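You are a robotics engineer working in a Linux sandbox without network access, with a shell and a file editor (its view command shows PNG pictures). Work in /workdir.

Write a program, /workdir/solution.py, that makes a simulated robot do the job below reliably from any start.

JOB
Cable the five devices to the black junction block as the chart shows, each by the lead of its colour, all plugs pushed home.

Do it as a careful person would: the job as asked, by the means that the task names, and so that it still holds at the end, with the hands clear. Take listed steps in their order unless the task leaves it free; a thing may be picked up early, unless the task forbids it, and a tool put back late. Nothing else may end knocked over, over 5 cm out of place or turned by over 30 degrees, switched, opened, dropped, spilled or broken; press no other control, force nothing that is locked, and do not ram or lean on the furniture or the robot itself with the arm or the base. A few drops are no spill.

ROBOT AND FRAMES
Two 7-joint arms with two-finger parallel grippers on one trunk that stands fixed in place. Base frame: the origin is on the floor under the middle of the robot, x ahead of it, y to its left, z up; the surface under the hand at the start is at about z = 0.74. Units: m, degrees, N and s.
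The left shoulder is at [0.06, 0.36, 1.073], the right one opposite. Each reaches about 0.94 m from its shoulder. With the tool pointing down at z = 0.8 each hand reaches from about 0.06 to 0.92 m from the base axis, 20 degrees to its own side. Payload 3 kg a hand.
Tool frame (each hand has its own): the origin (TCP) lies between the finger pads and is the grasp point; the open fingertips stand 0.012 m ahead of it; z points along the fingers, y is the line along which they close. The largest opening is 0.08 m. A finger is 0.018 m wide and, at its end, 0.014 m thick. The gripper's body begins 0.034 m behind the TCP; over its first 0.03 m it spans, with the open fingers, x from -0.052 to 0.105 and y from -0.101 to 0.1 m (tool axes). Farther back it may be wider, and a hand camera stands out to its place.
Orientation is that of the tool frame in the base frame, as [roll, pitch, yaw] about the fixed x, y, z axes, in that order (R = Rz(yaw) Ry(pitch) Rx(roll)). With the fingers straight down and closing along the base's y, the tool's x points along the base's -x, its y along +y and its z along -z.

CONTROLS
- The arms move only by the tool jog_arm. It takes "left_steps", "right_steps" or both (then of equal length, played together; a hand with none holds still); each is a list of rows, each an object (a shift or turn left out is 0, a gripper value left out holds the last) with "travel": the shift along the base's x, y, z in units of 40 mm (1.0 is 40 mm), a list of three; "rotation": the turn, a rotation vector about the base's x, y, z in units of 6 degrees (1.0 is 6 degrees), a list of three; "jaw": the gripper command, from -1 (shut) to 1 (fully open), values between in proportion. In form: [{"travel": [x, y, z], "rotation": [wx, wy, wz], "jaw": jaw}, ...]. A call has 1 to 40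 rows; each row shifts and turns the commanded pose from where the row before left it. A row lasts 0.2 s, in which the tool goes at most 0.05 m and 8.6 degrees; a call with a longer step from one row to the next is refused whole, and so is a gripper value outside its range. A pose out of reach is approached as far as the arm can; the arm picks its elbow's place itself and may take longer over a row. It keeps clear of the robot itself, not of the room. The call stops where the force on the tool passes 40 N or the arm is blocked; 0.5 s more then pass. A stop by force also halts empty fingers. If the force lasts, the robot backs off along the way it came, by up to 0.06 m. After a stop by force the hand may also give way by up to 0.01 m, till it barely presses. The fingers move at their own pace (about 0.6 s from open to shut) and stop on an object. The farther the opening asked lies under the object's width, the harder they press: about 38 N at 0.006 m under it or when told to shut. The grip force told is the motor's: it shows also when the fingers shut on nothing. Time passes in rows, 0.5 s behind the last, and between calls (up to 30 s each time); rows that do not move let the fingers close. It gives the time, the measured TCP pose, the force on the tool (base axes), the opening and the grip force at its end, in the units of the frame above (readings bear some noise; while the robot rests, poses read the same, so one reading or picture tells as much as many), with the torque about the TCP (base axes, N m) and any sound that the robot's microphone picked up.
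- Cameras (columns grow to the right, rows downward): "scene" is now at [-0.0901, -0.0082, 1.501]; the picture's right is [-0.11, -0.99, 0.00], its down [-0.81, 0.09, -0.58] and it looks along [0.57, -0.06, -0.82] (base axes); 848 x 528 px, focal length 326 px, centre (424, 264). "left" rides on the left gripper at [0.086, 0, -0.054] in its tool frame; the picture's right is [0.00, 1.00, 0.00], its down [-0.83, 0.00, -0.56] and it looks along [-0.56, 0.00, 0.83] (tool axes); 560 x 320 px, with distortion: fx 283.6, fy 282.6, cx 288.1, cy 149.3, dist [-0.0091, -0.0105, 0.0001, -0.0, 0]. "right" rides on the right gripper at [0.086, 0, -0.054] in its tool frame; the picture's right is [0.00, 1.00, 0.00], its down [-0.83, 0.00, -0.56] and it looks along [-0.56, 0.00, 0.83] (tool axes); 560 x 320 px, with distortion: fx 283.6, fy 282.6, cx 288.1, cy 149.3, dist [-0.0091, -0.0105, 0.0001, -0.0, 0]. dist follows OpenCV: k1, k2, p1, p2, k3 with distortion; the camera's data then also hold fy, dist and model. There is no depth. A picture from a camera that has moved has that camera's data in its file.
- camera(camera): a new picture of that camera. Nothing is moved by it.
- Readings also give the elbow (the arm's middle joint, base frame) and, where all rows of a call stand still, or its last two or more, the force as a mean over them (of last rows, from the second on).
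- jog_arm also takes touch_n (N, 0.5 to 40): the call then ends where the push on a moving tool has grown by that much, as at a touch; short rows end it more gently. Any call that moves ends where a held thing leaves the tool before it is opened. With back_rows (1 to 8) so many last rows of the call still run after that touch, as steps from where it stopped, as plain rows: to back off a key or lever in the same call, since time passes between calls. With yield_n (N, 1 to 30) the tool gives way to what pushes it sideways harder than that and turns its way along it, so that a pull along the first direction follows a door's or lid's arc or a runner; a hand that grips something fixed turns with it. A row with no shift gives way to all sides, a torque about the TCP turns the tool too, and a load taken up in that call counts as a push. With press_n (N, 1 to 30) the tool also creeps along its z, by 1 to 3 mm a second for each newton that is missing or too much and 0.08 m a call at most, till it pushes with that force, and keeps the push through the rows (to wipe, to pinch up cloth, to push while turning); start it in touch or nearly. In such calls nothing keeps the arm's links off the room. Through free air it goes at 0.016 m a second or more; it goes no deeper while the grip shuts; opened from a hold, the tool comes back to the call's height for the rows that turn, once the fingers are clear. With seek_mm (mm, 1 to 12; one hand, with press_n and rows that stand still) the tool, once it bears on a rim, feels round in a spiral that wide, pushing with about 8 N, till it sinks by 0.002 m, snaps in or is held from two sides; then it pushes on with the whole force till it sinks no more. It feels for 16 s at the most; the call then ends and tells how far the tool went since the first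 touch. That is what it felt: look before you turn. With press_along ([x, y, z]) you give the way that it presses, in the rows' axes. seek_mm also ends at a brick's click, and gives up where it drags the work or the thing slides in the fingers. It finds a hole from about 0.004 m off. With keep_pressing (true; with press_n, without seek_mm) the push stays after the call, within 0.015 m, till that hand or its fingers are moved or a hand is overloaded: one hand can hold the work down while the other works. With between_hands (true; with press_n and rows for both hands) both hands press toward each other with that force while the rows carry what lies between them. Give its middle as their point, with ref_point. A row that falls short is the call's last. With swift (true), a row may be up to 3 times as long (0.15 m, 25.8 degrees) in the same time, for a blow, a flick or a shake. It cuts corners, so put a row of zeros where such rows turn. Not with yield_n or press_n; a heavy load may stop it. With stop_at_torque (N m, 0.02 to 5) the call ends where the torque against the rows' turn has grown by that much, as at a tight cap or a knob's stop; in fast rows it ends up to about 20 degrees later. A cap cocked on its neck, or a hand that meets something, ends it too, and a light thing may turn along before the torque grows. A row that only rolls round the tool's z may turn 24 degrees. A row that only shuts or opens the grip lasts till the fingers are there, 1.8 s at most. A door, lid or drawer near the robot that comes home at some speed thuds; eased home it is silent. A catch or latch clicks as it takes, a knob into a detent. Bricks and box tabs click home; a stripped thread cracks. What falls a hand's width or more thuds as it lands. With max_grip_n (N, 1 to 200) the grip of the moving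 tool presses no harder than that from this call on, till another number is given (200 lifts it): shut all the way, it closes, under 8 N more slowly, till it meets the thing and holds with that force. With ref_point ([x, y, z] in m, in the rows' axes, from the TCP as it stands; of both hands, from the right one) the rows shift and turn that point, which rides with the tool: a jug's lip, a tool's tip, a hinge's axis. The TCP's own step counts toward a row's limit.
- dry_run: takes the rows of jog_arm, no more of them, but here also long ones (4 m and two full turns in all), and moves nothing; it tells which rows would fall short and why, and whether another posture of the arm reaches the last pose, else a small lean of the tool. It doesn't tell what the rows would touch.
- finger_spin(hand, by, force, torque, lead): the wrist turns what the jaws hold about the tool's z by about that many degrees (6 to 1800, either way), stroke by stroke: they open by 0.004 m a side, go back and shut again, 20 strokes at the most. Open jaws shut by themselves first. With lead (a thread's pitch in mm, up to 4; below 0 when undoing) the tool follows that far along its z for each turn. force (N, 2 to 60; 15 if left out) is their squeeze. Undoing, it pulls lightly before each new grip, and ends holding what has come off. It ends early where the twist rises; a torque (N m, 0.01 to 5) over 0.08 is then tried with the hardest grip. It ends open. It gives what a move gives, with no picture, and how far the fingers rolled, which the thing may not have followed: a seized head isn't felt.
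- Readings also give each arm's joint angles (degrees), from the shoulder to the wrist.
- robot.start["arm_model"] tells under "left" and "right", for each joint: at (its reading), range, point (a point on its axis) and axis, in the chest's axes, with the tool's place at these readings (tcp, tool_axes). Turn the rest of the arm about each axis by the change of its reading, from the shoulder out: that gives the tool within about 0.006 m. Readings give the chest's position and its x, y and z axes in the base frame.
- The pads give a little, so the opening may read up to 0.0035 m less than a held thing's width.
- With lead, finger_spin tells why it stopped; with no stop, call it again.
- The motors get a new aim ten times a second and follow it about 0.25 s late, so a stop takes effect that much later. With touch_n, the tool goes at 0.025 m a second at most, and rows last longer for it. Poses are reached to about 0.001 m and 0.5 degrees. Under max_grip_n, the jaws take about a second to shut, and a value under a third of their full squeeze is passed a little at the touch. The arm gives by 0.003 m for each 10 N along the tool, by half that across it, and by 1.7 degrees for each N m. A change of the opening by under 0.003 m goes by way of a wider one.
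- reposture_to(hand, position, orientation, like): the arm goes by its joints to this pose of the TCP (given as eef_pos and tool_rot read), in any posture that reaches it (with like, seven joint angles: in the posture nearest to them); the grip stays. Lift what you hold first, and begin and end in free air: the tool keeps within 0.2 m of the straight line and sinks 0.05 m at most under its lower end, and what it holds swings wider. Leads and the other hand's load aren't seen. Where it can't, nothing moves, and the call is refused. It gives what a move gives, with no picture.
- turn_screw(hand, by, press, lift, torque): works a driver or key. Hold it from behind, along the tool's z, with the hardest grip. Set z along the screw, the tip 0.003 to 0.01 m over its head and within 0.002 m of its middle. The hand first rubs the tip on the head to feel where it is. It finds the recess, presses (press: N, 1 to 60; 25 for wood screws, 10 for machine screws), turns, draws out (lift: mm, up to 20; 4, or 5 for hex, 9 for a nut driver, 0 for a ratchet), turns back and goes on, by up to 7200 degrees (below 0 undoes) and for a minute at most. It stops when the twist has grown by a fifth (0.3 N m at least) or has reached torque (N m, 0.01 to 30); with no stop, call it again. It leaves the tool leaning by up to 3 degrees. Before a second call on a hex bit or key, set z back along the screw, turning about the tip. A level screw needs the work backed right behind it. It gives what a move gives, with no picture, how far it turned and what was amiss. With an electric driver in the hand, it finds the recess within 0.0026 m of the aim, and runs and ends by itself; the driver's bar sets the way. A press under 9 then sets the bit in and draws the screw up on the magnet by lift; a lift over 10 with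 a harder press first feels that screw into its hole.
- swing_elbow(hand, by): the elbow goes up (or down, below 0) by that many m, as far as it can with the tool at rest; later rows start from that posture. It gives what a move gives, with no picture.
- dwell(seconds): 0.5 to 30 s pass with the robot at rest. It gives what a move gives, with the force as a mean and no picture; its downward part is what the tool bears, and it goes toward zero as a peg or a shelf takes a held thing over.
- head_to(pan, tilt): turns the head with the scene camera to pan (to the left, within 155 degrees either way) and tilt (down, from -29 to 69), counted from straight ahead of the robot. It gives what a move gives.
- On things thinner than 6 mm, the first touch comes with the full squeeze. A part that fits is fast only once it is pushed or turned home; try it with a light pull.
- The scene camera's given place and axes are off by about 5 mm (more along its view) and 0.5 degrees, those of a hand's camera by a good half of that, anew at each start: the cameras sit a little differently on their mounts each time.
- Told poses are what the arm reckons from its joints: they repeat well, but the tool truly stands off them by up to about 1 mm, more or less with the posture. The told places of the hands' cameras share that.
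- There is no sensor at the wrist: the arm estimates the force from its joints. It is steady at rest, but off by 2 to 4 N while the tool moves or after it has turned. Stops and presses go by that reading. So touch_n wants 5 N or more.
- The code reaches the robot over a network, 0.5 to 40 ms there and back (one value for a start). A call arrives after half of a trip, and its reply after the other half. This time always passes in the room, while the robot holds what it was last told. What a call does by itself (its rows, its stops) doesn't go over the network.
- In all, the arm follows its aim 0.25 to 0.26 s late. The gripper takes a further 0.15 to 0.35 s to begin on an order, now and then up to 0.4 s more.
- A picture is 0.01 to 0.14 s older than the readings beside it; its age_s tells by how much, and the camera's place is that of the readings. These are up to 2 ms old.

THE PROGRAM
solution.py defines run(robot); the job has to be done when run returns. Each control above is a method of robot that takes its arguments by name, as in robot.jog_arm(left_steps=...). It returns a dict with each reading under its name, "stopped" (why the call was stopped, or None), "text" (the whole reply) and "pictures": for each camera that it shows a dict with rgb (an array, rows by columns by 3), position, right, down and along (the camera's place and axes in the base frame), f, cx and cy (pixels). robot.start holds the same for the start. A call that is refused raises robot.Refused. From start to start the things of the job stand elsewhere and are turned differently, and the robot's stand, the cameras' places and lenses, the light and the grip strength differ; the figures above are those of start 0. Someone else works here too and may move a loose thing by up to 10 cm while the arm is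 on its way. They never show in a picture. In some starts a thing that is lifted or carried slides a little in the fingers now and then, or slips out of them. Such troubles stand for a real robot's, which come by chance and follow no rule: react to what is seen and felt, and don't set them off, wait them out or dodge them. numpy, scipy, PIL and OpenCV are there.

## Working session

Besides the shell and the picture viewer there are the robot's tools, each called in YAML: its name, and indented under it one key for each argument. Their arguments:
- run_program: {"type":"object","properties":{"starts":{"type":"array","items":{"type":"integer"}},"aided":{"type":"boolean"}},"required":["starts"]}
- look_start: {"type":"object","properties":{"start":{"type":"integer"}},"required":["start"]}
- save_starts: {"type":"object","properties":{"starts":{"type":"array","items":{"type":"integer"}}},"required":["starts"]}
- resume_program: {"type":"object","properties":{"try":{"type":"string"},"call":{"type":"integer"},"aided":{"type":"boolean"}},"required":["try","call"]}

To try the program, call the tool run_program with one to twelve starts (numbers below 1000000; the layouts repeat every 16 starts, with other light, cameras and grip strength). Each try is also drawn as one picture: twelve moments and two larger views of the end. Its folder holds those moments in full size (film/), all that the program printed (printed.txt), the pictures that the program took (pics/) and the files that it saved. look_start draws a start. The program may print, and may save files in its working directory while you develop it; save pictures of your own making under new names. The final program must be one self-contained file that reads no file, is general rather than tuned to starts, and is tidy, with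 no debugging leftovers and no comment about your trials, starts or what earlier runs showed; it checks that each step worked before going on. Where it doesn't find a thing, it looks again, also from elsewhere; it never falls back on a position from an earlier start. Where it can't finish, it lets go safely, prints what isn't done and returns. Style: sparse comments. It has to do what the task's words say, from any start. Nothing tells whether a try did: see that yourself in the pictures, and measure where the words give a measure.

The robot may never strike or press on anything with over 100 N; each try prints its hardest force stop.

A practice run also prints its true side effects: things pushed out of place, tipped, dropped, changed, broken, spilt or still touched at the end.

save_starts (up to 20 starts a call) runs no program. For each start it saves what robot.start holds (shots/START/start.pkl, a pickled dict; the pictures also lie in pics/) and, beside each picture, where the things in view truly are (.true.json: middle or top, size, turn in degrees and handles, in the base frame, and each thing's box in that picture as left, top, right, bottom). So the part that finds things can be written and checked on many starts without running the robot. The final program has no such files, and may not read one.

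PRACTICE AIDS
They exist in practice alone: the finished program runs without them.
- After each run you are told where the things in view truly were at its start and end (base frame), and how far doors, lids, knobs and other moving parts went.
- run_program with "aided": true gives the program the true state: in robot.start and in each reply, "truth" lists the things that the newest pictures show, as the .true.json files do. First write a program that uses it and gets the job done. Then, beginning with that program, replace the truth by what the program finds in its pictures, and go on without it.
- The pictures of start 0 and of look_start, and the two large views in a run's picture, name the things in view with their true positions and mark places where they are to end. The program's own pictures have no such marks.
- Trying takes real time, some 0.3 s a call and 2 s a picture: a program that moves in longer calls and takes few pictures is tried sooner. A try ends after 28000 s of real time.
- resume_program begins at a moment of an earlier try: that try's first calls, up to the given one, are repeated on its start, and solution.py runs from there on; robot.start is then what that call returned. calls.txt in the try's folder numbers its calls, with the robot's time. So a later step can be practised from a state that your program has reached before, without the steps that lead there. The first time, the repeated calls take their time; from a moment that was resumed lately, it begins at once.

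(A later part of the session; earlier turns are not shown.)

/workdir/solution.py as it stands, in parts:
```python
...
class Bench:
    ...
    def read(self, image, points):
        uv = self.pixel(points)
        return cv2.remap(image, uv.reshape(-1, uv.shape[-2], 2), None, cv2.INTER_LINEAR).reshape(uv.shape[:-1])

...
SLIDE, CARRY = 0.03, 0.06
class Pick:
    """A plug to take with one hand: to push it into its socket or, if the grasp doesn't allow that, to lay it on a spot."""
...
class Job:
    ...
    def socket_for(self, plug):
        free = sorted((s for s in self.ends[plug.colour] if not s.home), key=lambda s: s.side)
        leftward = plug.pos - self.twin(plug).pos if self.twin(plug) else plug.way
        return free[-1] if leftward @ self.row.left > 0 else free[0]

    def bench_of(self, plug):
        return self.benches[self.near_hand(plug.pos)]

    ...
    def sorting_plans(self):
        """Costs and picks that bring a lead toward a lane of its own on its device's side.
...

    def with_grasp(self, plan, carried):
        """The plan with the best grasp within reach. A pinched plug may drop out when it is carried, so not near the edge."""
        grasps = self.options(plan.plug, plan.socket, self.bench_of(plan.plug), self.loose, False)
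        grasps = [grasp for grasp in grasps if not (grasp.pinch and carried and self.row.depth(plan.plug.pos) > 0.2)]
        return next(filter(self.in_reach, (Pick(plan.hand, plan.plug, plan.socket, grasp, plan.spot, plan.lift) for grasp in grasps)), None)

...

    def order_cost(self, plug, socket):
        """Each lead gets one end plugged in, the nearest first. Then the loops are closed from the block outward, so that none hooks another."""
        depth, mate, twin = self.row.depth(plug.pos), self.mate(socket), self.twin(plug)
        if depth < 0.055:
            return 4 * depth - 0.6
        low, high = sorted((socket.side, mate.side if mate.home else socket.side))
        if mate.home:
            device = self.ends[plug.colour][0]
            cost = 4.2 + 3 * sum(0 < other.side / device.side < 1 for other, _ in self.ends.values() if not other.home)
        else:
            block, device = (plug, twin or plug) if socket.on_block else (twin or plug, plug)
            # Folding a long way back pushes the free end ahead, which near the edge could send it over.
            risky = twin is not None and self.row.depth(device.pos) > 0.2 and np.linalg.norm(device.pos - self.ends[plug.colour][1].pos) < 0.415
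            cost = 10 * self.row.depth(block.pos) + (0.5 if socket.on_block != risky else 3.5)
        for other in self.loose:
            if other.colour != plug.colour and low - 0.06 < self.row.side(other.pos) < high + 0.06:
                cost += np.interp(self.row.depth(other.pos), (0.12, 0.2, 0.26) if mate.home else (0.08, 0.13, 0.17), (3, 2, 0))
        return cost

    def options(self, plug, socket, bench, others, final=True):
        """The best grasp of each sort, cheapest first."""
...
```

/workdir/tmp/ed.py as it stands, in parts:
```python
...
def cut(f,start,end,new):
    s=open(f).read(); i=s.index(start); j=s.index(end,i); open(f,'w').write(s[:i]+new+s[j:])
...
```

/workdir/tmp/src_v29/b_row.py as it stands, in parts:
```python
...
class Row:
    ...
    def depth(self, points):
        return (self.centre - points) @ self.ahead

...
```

View /workdir/tmp/a.png

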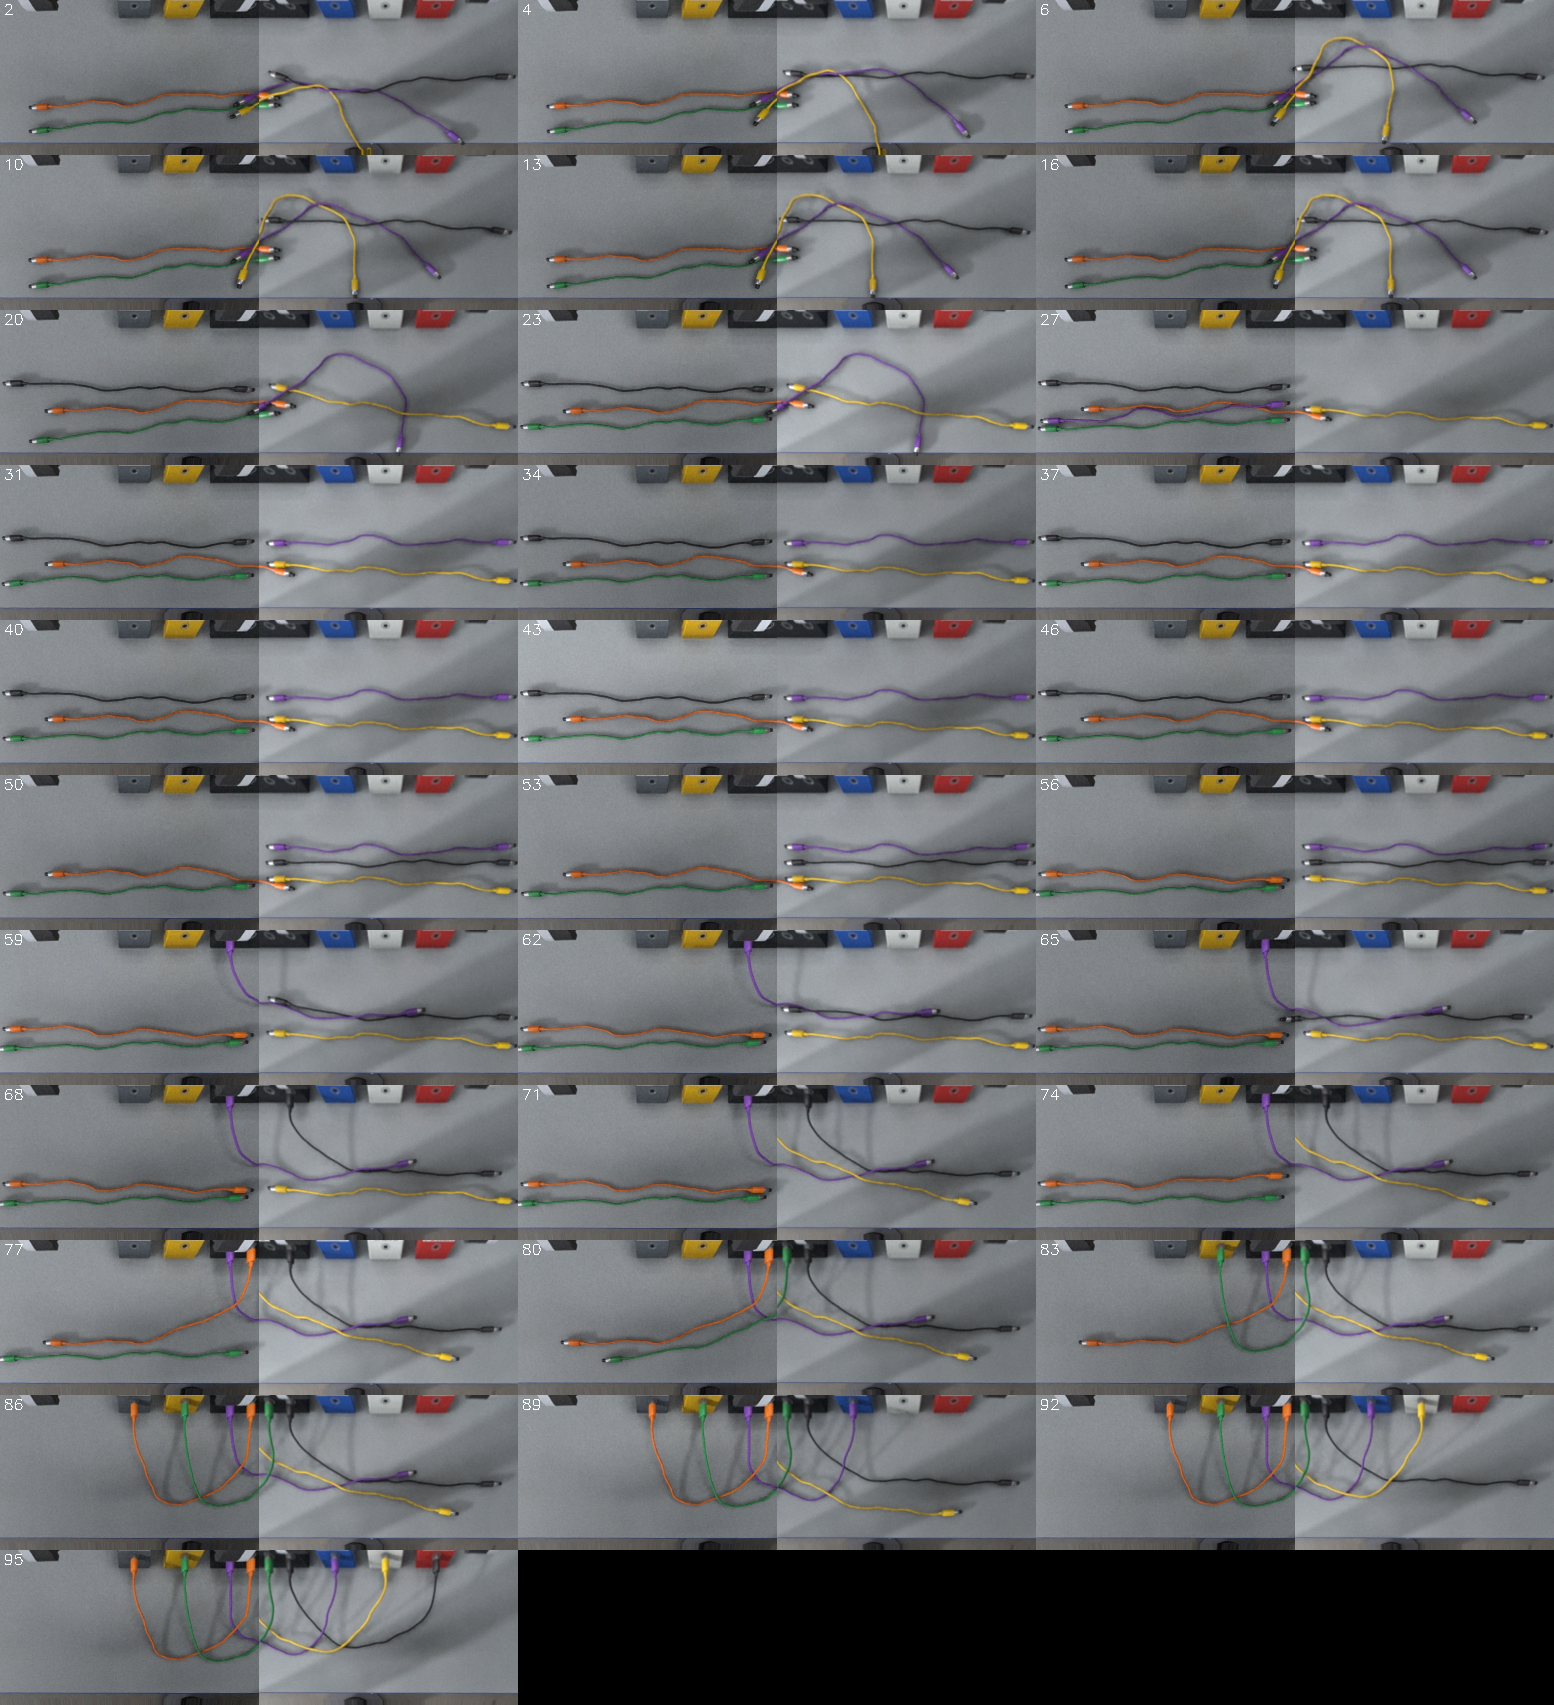

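```bash
cd /workdir; python - <<'E'
exec(open('tmp/ed.py').read())
cut(J,'    def with_grasp(self','    def order_cost(self','''    def with_grasp(self, plan, grasps):
        """The plan with the best grasp within reach. A pinched plug may drop out when it is carried, so not near the edge."""
        exposed = plan.lift == CARRY and self.row.depth(plan.plug.pos) > 0.2
        picks = (Pick(plan.hand, plan.plug, plan.socket, grasp, plan.spot, plan.lift) for grasp in grasps if not (grasp.pinch and exposed))
        return next(filter(self.in_reach, picks), None)

    def choose_lead(self):
        """The next picks in sorting the leads, the harder grasp first, or None when that is done."""
        grasps = {p: self.options(p, self.socket_for(p), self.bench_of(p), self.loose, False) for p in self.loose}
        hardship = {p: max(own[0].cost - 2.2, 0) if own else np.inf for p, own in grasps.items()}
        for _, plans in sorted(self.sorting_plans(), key=lambda c: c[0] + sum(hardship[plan.plug] for plan in c[1] if plan.hand)):
            picks = [self.with_grasp(plan, grasps[plan.plug]) if plan.hand else plan for plan in plans]
            if all(picks):
                for colour in {pick.plug.colour for pick in picks}:
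                    self.setbacks[colour, "lane"] += 0.5
                return sorted(picks, key=lambda pick: -pick.grasp.cost if pick.grasp else 0)
        return None

''')
E
./build.sh final; cat src/b_chart.py src/b_mount.py; sed -n 60,120p src/b_row.py; python -m pyflakes solution.py 2>&1 | head; awk 'length>150' solution.py | wc -l
```

```text
1303 solution.py


def find_bars(rgb):
    """The chart's five lines, as a mapping from (along a line, line number) to pixels."""
    paper = cv2.blur(cv2.morphologyEx(rgb, cv2.MORPH_CLOSE, np.ones((13, 13))), (7, 7))
    ink = 1 - (rgb / (paper + 1.0)).min(2)
    strokes = cv2.morphologyEx((ink > 0.42).astype(np.uint8), cv2.MORPH_OPEN, np.ones((1, 9)))
    count, labels, stats, _ = cv2.connectedComponentsWithStats(strokes)
    bars = []
    for i in np.flatnonzero(stats[1:, cv2.CC_STAT_WIDTH] > 45) + 1:
        y, x = np.nonzero(labels == i)
        line = np.polyfit(x, y, 1)
        if np.std(y - np.polyval(line, x)) < 2.6 and len(x) > 2.2 * np.ptp(x):
            bars.append([(end, np.polyval(line, end)) for end in (x.min(), x.max())])
    bars.sort(key=lambda bar: bar[0][1] + bar[1][1])
    ladder = np.array([(end, k) for k in range(5) for end in (0, 1)], float)
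    best, mapping = 3.0, None
    for five in itertools.combinations(bars[:16], 5):
        ends = np.reshape(five, (10, 2))
        length = np.linalg.norm(ends[1] - ends[0])
        if np.ptp(ends[::2, 0]) < 0.5 * length and 0.6 < np.linalg.norm(ends[8] - ends[0]) / length < 1.4:
            fit = cv2.findHomography(ladder, ends)[0]
            miss = np.abs(cv2.perspectiveTransform(ladder[None], fit)[0] - ends).mean() if fit is not None else np.inf
            if miss < best:
                best, mapping = miss, fit
    return mapping


def writing(label):
    """A label's letters, cut out and freed of shadows."""
    flat = label / cv2.morphologyEx(label, cv2.MORPH_CLOSE, np.ones((9, 9)))
    stats = cv2.connectedComponentsWithStats((flat < 0.65).astype(np.uint8))[2][1:]
    letters = stats[(stats[:, 3] > 9) & (stats[:, 3] < 25) & (stats[:, 2] > 5)]
    if not len(letters):
        return flat
    top, bottom = int(np.median(letters[:, 1])), int(np.median(letters[:, 1] + letters[:, 3]))
    return flat[top:bottom, letters[:, 0].min():(letters[:, 0] + letters[:, 2]).max()]


def likeness(word, field):
    scores = [0.0]
    for height, stretch in itertools.product(range(12, 25), (0.88, 0.92, 0.96, 1.0, 1.04)):
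        sized = cv2.resize(word, (int(stretch * height * word.shape[1] / word.shape[0]), height), interpolation=cv2.INTER_AREA)
        sized = cv2.GaussianBlur(np.pad(sized, 2, constant_values=1), (0, 0), 1.2)
        if sized.shape[1] <= field.shape[1]:
            scores.append(cv2.matchTemplate(field, sized, cv2.TM_CCOEFF_NORMED).max())
    return max(scores)


def read_chart(rgb, sockets):
    """For each colour the two sockets that the chart joins with it, or None if it isn't legible."""
    mapping = find_bars(rgb)
    if mapping is None:
        return None

    def field(k, start, end, half):
        spots = grid(np.zeros(2), np.array([0, 1]), np.array([1, 0]), k + np.arange(-half, half, 0.025), np.arange(start, end, 0.0058))
        uv = cv2.perspectiveTransform(spots, mapping).astype(np.float32)
        return cv2.remap(rgb, uv, None, cv2.INTER_CUBIC).astype(np.float32)

    def assign(scores, least):
        picks = optimize.linear_sum_assignment(scores, maximize=True)
        return picks[1] if len(picks[1]) == 5 and np.min(np.array(scores)[picks]) > least else None

    tones = [np.median(field(k, 0.1, 0.9, 0.04), (0, 1)) / np.percentile(field(k, 0.1, 0.9, 0.5), 75, (0, 1)) for k in range(5)]
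    shares = colour_shares(1.5 * np.array([tones]))
    colours = assign([[shares[name][0, k] for name in COLOURS] for k in range(5)], 0.25)
    ends = []
    for on_block, start, end in ((False, -0.64, 0.03), (True, 0.98, 1.32)):
        some = [s for s in sockets if s.on_block == on_block]
        fields = [field(k - 0.18, start, end, 0.45).mean(2) for k in range(5)]
        picks = assign([[likeness(writing(s.label), f) for s in some] for f in fields], 0.7)
        if picks is None or colours is None:
            return None
        ends.append([some[i] for i in picks])
    return {COLOURS[c]: pair for c, *pair in zip(colours, *ends)}


PAD_OUTLINE = np.array([(396, 296), (512, 296), (590, 440), (578, 440), (518, 546), (428, 542), (406, 480), (416, 458),
                        (388, 434), (380, 380), (384, 344), (402, 336)]) / 1000
FINGER_OUTLINE = np.array([(355, 275), (585, 275), (690, 410), (1150, 700), (355, 700)]) / 1000
PAD_DEPTH = 0.083


def mount_error(views):
    """Where a hand's camera truly sits (in its own axes), from where it sees the open fingers' pads."""
    px, corner = 0.002, np.array([0.24, 0.16])
    shape = np.zeros((260, 240), np.uint8)
    cv2.fillPoly(shape, [np.round((PAD_OUTLINE - corner) / px).astype(np.int32)], 1)
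    edges = lambda image: cv2.GaussianBlur(image, (0, 0), 1.5) - cv2.GaussianBlur(image, (0, 0), 4)
    outline = -edges(shape.astype(np.float32))[55:-55, 55:-55]
    seen = []
    for side in (1, -1):
        planes = [grid(v.pos + v.axes[2], v.axes[1], side * v.axes[0], corner[1] + px * np.arange(260), corner[0] + px * np.arange(240)) for v in views]
        light = np.mean([np.log(v.sample(plane)[0].mean(2) + 15) for v, plane in zip(views, planes)], 0)
        match = cv2.matchTemplate(edges(light), outline, cv2.TM_CCORR)
        seen.append((np.array(np.unravel_index(match.argmax(), match.shape))[::-1] - 55) * px)
    middle = np.array([0.51, 0.43])
    wide, down = middle + np.mean(seen, 0)
    depth = PAD_DEPTH * middle[0] / wide
    return np.array([(seen[1][0] - seen[0][0]) / 2 * depth, middle[1] * PAD_DEPTH - down * depth, PAD_DEPTH - depth])


def correct(view, error):
    """Puts a hand's camera at its true place and marks the open fingers as hidden."""
    fingers = [view.pos + PAD_DEPTH * np.insert(FINGER_OUTLINE * [side, 1], 2, 1, 1) @ view.axes for side in (1, -1)]
    view.pos = view.pos + error @ view.axes
    for finger in fingers:
        cv2.fillPoly(view.hidden, [view.project(finger).astype(np.int32)], 1)
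    return view
    point = np.linalg.solve(sum(across), sum(a @ start for a, (start, _) in zip(across, rays)))
    return point, max(np.linalg.norm(a @ (point - start)) for a, (start, _) in zip(across, rays))


def fit_row(views, row):
    """The row's plane as each hand measures it, from rings that it saw twice."""
    points = {}
    for hand, own in views.items():
        rings = [(view, point) for view in own for point in find_rings(view, row)]
        meetings = [meeting_point([(a.pos, unit(p - a.pos)), (b.pos, unit(q - b.pos))])
                    for (a, p), (b, q) in itertools.combinations(rings, 2) if a is not b and np.linalg.norm(p - q) < 0.03]
        points[hand] = np.array([p for p, miss in meetings if miss < 0.002 and abs(row.depth(p)) < 0.035])
        if len(points[hand]) < 3:
            return None
    pairs = [p - q for p, q in itertools.permutations(np.vstack(list(points.values())), 2) if row.side(p) - row.side(q) > 0.15]
    turned = Row(row.centre, np.median([yaw_of(pair) - 90 for pair in pairs]) if pairs else row.yaw)
    return {hand: Row(turned.at(np.median(turned.depth(own)), 0, 0), turned.yaw) for hand, own in points.items()}


class Socket:
    """A socket, where each hand sees it, and the picture of its label."""

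    def __init__(self, sightings, row):
        slant = lambda view, point: abs(row.side(point) - row.side(view.pos)) + 0.05
        mean = lambda some: np.average([p for _, _, p in some], 0, [slant(v, p) ** -2 for _, v, p in some])
        self.pos = mean(sightings)
        self.place = {hand: mean([s for s in sightings if s[0] == hand] or sightings) for hand in HANDS}
        self.side = row.side(self.pos)
        self.on_block = abs(self.side) < 2.6 * PITCH
        _, view, point = min(sightings, key=lambda s: slant(*s[1:]))
        half = 0.0105 if self.on_block else 0.0325
        patch = grid(point + 0.0245 * UP, -UP, -row.left, np.linspace(-0.0075, 0.0075, 31), np.arange(-half, half, 0.0005))
        self.label = view.sample(patch)[0].mean(2)
        self.face = grid(point, UP, row.left, *[np.arange(-0.011, 0.011, 0.0005)] * 2)
        self.empty, self.seen_from = view.sample(self.face)[0].mean(2), view.pos
        self.colour = None
        self.home = self.doubtful = False

    def looks_empty(self, views):
        view = min(views, key=lambda v: np.linalg.norm(v.pos - self.seen_from))
        now = view.sample(self.face)[0].mean(2)
        return cv2.matchTemplate(now, self.empty[3:-3, 3:-3], cv2.TM_CCOEFF_NORMED).max() > 0.85


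def find_sockets(views, rows):
    sightings = [(hand, view, point) for hand, own in views.items() for view in own for point in find_rings(view, rows[hand])]
    height = np.median([point[2] for _, _, point in sightings])
    row = rows["left"]
    sightings = sorted((s for s in sightings if abs(s[2][2] - height) < 0.004), key=lambda s: -row.side(s[2]))
    groups = []
    for sighting in sightings:
        if not groups or np.linalg.norm(groups[-1][-1][2] - sighting[2]) > 0.012:
            groups.append([])
        groups[-1].append(sighting)
    return [Socket(group, row) for group in groups]
python3.13: No module named pyflakes
6
```

```bash
cd /workdir; sed -n 1,250p src/d_job.py
```

```text
EASY_JOINTS = (0.0, -20.0, 0.0, 140.0, 0.0, 70.0, 0.0)
OPEN = 0.08
LANE = (0.05, 0.58)
SLIDE, CARRY = 0.03, 0.06


class Pick:
    """A plug to take with one hand: to push it into its socket or, if the grasp doesn't allow that, to lay it on a spot."""

    def __init__(self, hand, plug, socket, grasp, spot=None, lift=0.022):
        self.hand, self.plug, self.socket, self.grasp, self.spot, self.lift = hand, plug, socket, grasp, spot, lift


def from_shoulder(hand, pos):
    return (pos - [0.06, 0.36 * SIDE[hand], 0]) * [1, 1, 0]


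def cramped(hand, grasp):
    """Whether the hand would lean inward close to its own shoulder, which winds its wrist up."""
    return SIDE[hand] * grasp.yaw < -45 and np.linalg.norm(from_shoulder(hand, grasp.pos)) < 0.41


def roomy(hand, pos):
    """That place, or the nearest one for which the arm needn't fold up entirely."""
    offset = from_shoulder(hand, pos)
    return pos + max(0.29 - np.linalg.norm(offset), 0) * unit(offset)


class Job:
    def __init__(self, robot):
        self.arms = Arms(robot)
        self.mount = {hand: np.zeros(3) for hand in HANDS}
        self.row, self.sockets, self.ends = None, [], {}
        self.benches, self.overview, self.loose = {}, None, []
        self.scan_shift = 0.0
        self.setbacks = collections.Counter()

    def look(self, hand):
        return correct(self.arms.look(hand), self.mount[hand])

    def clear(self, pos, rot, opening):
        return not collides(pos, rot, opening, self.row, self.sockets)

    def near_hand(self, pos):
        return "left" if self.row.side(pos) > 0 else "right"

    def mate(self, socket):
        return next(s for s in self.ends[socket.colour] if s is not socket)

    @staticmethod
    def parked(hand):
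        return np.array([0.42, 0.6 * SIDE[hand], 1.08]), tool_rot(0, 0), OPEN

    def raised(self, hand, height=0.1):
        pos, rot = self.arms.aim[hand]
        back = np.clip(0.06 - self.row.depth(pos), 0, 0.2 * height)
        return pos + max(TABLE + height - pos[2], 0) * UP - back * self.row.ahead, rot

    def climb(self, hand):
        """Brings a hand above the devices. With its wrist bent back it only gets there if the fingers tip forward."""
        pos, rot = self.raised(hand, 0.33)
        tip = Rotation.from_euler("y", -40 * (self.arms.joints(hand)[5] < -25), degrees=True).as_matrix()
        self.arms.move({hand: [(pos, tip @ rot)]})

    def withdraw(self, variant=0):
        """Both hands up to where they overlook the bench, in an easy posture."""
        depth, side, z = ((0.19, 0.3, 1.055), (0.16, 0.2, 1.02), (0.21, 0.42, 1.08))[variant % 3]
        poses = {hand: (self.row.at(depth, side * SIDE[hand], z), tool_rot(0, -15), OPEN) for hand in HANDS}
        self.arms.move({hand: [self.raised(hand), poses[hand]] for hand in HANDS})
        for hand in HANDS:
            if not self.arms.is_at(hand, poses[hand], 0.02) or np.abs(self.arms.joints(hand) - EASY_JOINTS).max() > 50:
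                if self.arms.pose(hand)[0][2] < 1.0:
                    self.climb(hand)
                self.arms.reposture(hand, poses[hand], EASY_JOINTS)
        if min(map(self.arms.width, HANDS)) < OPEN - 0.003:
            self.arms.move({hand: [OPEN] for hand in HANDS})

    def scan_row(self):
        views = {hand: [] for hand in HANDS}
        for sides in ((0.32, 0.0), (0.16, -0.16), (0.0, -0.32)):
            self.arms.move({hand: [(self.rough_row.at(0.065, side + self.scan_shift, TABLE + 0.13), tool_rot(self.rough_row.yaw, 13), OPEN)]
                            for hand, side in zip(HANDS, sides)})
            for hand in HANDS:
                views[hand].append(self.arms.look(hand))
        return views

    def measure_sockets(self):
        views = self.scan_row()
        for hand in HANDS:
            self.mount[hand] = mount_error(views[hand] + [View(self.arms.robot.start["pictures"][hand])])
            for view in views[hand]:
                correct(view, self.mount[hand])
        rows = fit_row(views, self.row)
        sockets = find_sockets(views, rows) if rows else []
        if sorted(s.on_block for s in sockets) != [False] * 5 + [True] * 5:
            return False
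        self.row, self.sockets = rows["left"], sockets
        return True

    def learn_chart(self, scene):
        height, width = scene.rgb.shape[:2]
        upper = scene.rgb[:height // 2 + 20, width // 5:-width // 5]
        self.ends = read_chart(cv2.resize(upper, None, fx=1.5, fy=1.5, interpolation=cv2.INTER_CUBIC), self.sockets)
        for hand, depth, side in (("left", 0.13, 0.03), ("right", 0.13, -0.1), ("left", 0.08, 0.15)):
            if not self.ends:
                self.withdraw()
                self.arms.move(self.alone({hand: [(self.row.at(depth, side, 1.17), tool_rot(0, 32))]}))
                self.ends = read_chart(cv2.rotate(self.look(hand).rgb, cv2.ROTATE_180), self.sockets)
        for colour, pair in (self.ends or {}).items():
            for socket in pair:
                socket.colour = colour
        return bool(self.ends)

    def learn_layout(self):
        for pan, tilt, self.scan_shift in ((0, 48, 0.0), (10, 44, 0.025), (-10, 52, -0.025)):
            self.arms.move(self.alone({}))
            self.arms.note(self.arms.call("head_to", pan=pan, tilt=tilt))
            scene = self.arms.look("scene")
            self.row = self.rough_row = find_block(scene)
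            if self.row:
                if self.measure_sockets() and self.learn_chart(scene):
                    return True
                self.withdraw()
        return False

    def is_loose(self, plug):
        return not any(s.home and s.colour == plug.colour and self.row.depth(plug.pos) < 0.025
                       and abs(self.row.side(plug.pos) - s.side) < 0.04 and abs(plug.way @ self.row.left) < 0.6 for s in self.sockets)

    def survey(self, variant):
        """Finds the loose plugs. Returns the colours of which it sees more than there should be."""
        self.withdraw(variant)
        self.benches = {hand: Bench(self.look(hand), self.row, (0, 0.31), sides) for hand, sides in zip(HANDS, ((-0.09, 0.63), (-0.68, 0.09)))}
        self.overview = Overview(*self.benches.values())
        found = [p for p in distinct([p for bench in self.benches.values() for p in bench.plugs()]) if self.is_loose(p)]
        self.loose, surplus = [], []
        for colour, pair in self.ends.items():
            same = [p for p in found if p.colour == colour and p.score > 0.55]
            wanted = sum(not s.home for s in pair)
            self.loose += same[:wanted]
            if any(p.score > 0.68 for p in same[wanted:]):
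                surplus.append(colour)
        return surplus

    def twin(self, plug):
        return next((p for p in self.loose if p.colour == plug.colour and p is not plug), None)

    def socket_for(self, plug):
        free = sorted((s for s in self.ends[plug.colour] if not s.home), key=lambda s: s.side)
        leftward = plug.pos - self.twin(plug).pos if self.twin(plug) else plug.way
        return free[-1] if leftward @ self.row.left > 0 else free[0]

    def bench_of(self, plug):
        return self.benches[self.near_hand(plug.pos)]

    def failures(self, socket):
        return sum(self.setbacks[socket, kind] for kind in Grasp.WIDTHS)

    def unseen(self):
        """The open sockets whose plugs weren't found."""
        return [s for s in self.sockets if not s.home and s not in map(self.socket_for, self.loose)]

    def cable(self, colour):
        return [spot for hand, bench in self.benches.items() for spot in bench.cable(colour) if self.near_hand(spot.pos) == hand]

    def lane(self, own, wish, side, start=None):
        """The depth near `wish` at which other leads leave a free way out to that side, and a cost if it is tight."""
        depths = np.arange(0.125, 0.261, 0.005)
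        ends = self.row.at(depths[:, None], side, TABLE + RADIUS)
        lanes = np.linspace(ends - 0.56 * np.sign(side) * self.row.left if start is None else start, ends, 100, axis=1)
        room = self.overview.read(self.overview.room(own), lanes).min(1)
        off = depths - min(wish, 0.235)
        best = np.argmin(np.maximum(-off, 3 * off) + 4 * np.maximum(0.045 - room, 0) + 10 * np.maximum(0.022 - room, 0))
        return depths[best], 60 * max(0.022 - room[best], 0)

    def lay(self, hand, plug, depth, side, lift):
        """A pick, as yet without a grasp, that lays a plug along the row, pointing to that hand's side."""
        return Pick(hand, plug, self.socket_for(plug), None, Plug(plug.colour, self.row.at(depth, side, TABLE + RADIUS), self.row.yaw + 90 * SIDE[hand]), lift)

    def pull(self, hand, plug, own, side):
        """A plan to slide a lead along the bench by one plug."""
        depth, tight = self.lane(own, self.row.depth(plug.pos) + 0.02, side, plug.pos + 0.03 * plug.way)
        return tight, [self.lay(hand, plug, depth, side, SLIDE)]

    def sorting_plans(self):
        """Costs and picks that bring a lead toward a lane of its own on its device's side.

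        Leads that are plugged in from where they lie would hook together and end up taut.
        """
        pairs = {p.colour: (p, self.twin(p)) for p in self.loose if self.twin(p) and self.row.side(p.pos) > self.row.side(self.twin(p).pos)}
        above = {colour: set(self.overview.covers(left, right.pos)) for colour, (left, right) in pairs.items()}
        for _ in pairs:
            above = {colour: upper.union(*(above.get(c, ()) for c in upper)) for colour, upper in above.items()}
        for colour, pair in pairs.items():
            way = np.sign(self.ends[colour][0].side)
            depths, sides = np.array([self.row.depth(p.pos) for p in pair]), sorted(way * np.array(LANE), reverse=True)
            in_place = all(abs(self.row.side(p.pos) - side) < 0.06 for p, side in zip(pair, sides)) and 0.11 < min(depths) and max(depths) < 0.28
            if self.setbacks[colour, "lane"] >= 4 or (in_place and not any(colour in upper for upper in above.values())):
                continue
            base = 0.5 * self.setbacks[colour, "lane"] - depths.sum()
            loaded, at_edge = base + 4 * len(above[colour] - {colour}), max(depths) > 0.24
            depth, tight = self.lane(pair, depths.mean() + 0.07, way * LANE[1])
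            yield loaded + tight + at_edge, [self.lay(hand, p, depth, side, CARRY) for hand, p, side in zip(HANDS, pair, sides)]
            for hand, plug in zip(HANDS, pair):
                leading = SIDE[hand] == way
                side = SIDE[hand] * min(SIDE[hand] * self.row.side(plug.pos) + (1 if leading else 0.12), LANE[1])
                tight, picks = self.pull(hand, plug, pair, side)
                if np.linalg.norm(picks[0].spot.pos - plug.pos) > 0.03:
                    yield loaded + tight + (1 - at_edge if leading else 3.5), picks
                yield loaded + 6 + 5 * self.row.depth(plug.pos), [Pick(None, plug, self.socket_for(plug), None)]
            # Two leads that are twisted together are pulled apart lengthwise.
            for other in above[colour] - {colour}:
                if colour in above.get(other, ()):
                    left, right = (self.pull(hand, plug, pair + pairs[other], SIDE[hand] * LANE[1]) for hand, plug in zip(HANDS, (pair[0], pairs[other][1])))
                    yield loaded - 3 - 0.5 * way + left[0] + right[0], left[1] + right[1]

    def with_grasp(self, plan, grasps):
        """The plan with the best grasp within reach. A pinched plug may drop out when it is carried, so not near the edge."""
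        exposed = plan.lift == CARRY and self.row.depth(plan.plug.pos) > 0.2
        picks = (Pick(plan.hand, plan.plug, plan.socket, grasp, plan.spot, plan.lift) for grasp in grasps if not (grasp.pinch and exposed))
        return next(filter(self.in_reach, picks), None)

    def choose_lead(self):
        """The next picks in sorting the leads, the harder grasp first, or None when that is done."""
        grasps = {p: self.options(p, self.socket_for(p), self.bench_of(p), self.loose, False) for p in self.loose}
        hardship = {p: max(own[0].cost - 2.2, 0) if own else np.inf for p, own in grasps.items()}
        for _, plans in sorted(self.sorting_plans(), key=lambda c: c[0] + sum(hardship[plan.plug] for plan in c[1] if plan.hand)):
            picks = [self.with_grasp(plan, grasps[plan.plug]) if plan.hand else plan for plan in plans]
            if all(picks):
                for colour in {pick.plug.colour for pick in picks}:
                    self.setbacks[colour, "lane"] += 0.5
                return sorted(picks, key=lambda pick: -pick.grasp.cost if pick.grasp else 0)
        return None

    def order_cost(self, plug, socket):
        """Each lead gets one end plugged in, the nearest first. Then the loops are closed from the block outward, so that none hooks another."""
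        depth, mate, twin = self.row.depth(plug.pos), self.mate(socket), self.twin(plug)
        if depth < 0.055:
            return 4 * depth - 0.6
        low, high = sorted((socket.side, mate.side if mate.home else socket.side))
        if mate.home:
            device = self.ends[plug.colour][0]
            cost = 4.2 + 3 * sum(0 < other.side / device.side < 1 for other, _ in self.ends.values() if not other.home)
        else:
            block, device = (plug, twin or plug) if socket.on_block else (twin or plug, plug)
            # Folding a long way back pushes the free end ahead, which near the edge could send it over.
            risky = twin is not None and self.row.depth(device.pos) > 0.2 and np.linalg.norm(device.pos - self.ends[plug.colour][1].pos) < 0.415
            cost = 10 * self.row.depth(block.pos) + (0.5 if socket.on_block != risky else 3.5)
```

```bash
cd /workdir && wc -l src/*.py solution.py && cat build.sh && awk 'length>150{print FILENAME": "FNR": "length}' src/*.py
```

```text
    84 src/a_geom.py
    76 src/b_chart.py
    34 src/b_mount.py
   178 src/b_plugs.py
   114 src/b_row.py
   130 src/b_zgrasp.py
    86 src/c_arms.py
   601 src/d_job.py
  1303 solution.py
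  2606 total
#!/bin/bash
cd /workdir
cat src/*.py > solution.py
if [ "$1" != final ]; then cat devtail.py >> solution.py; fi
python -m py_compile solution.py && wc -l solution.py
src/b_mount.py: 18: 152
src/b_plugs.py: 54: 155
src/b_zgrasp.py: 84: 163
src/d_job.py: 180: 159
src/d_job.py: 216: 157
src/d_job.py: 393: 157
```

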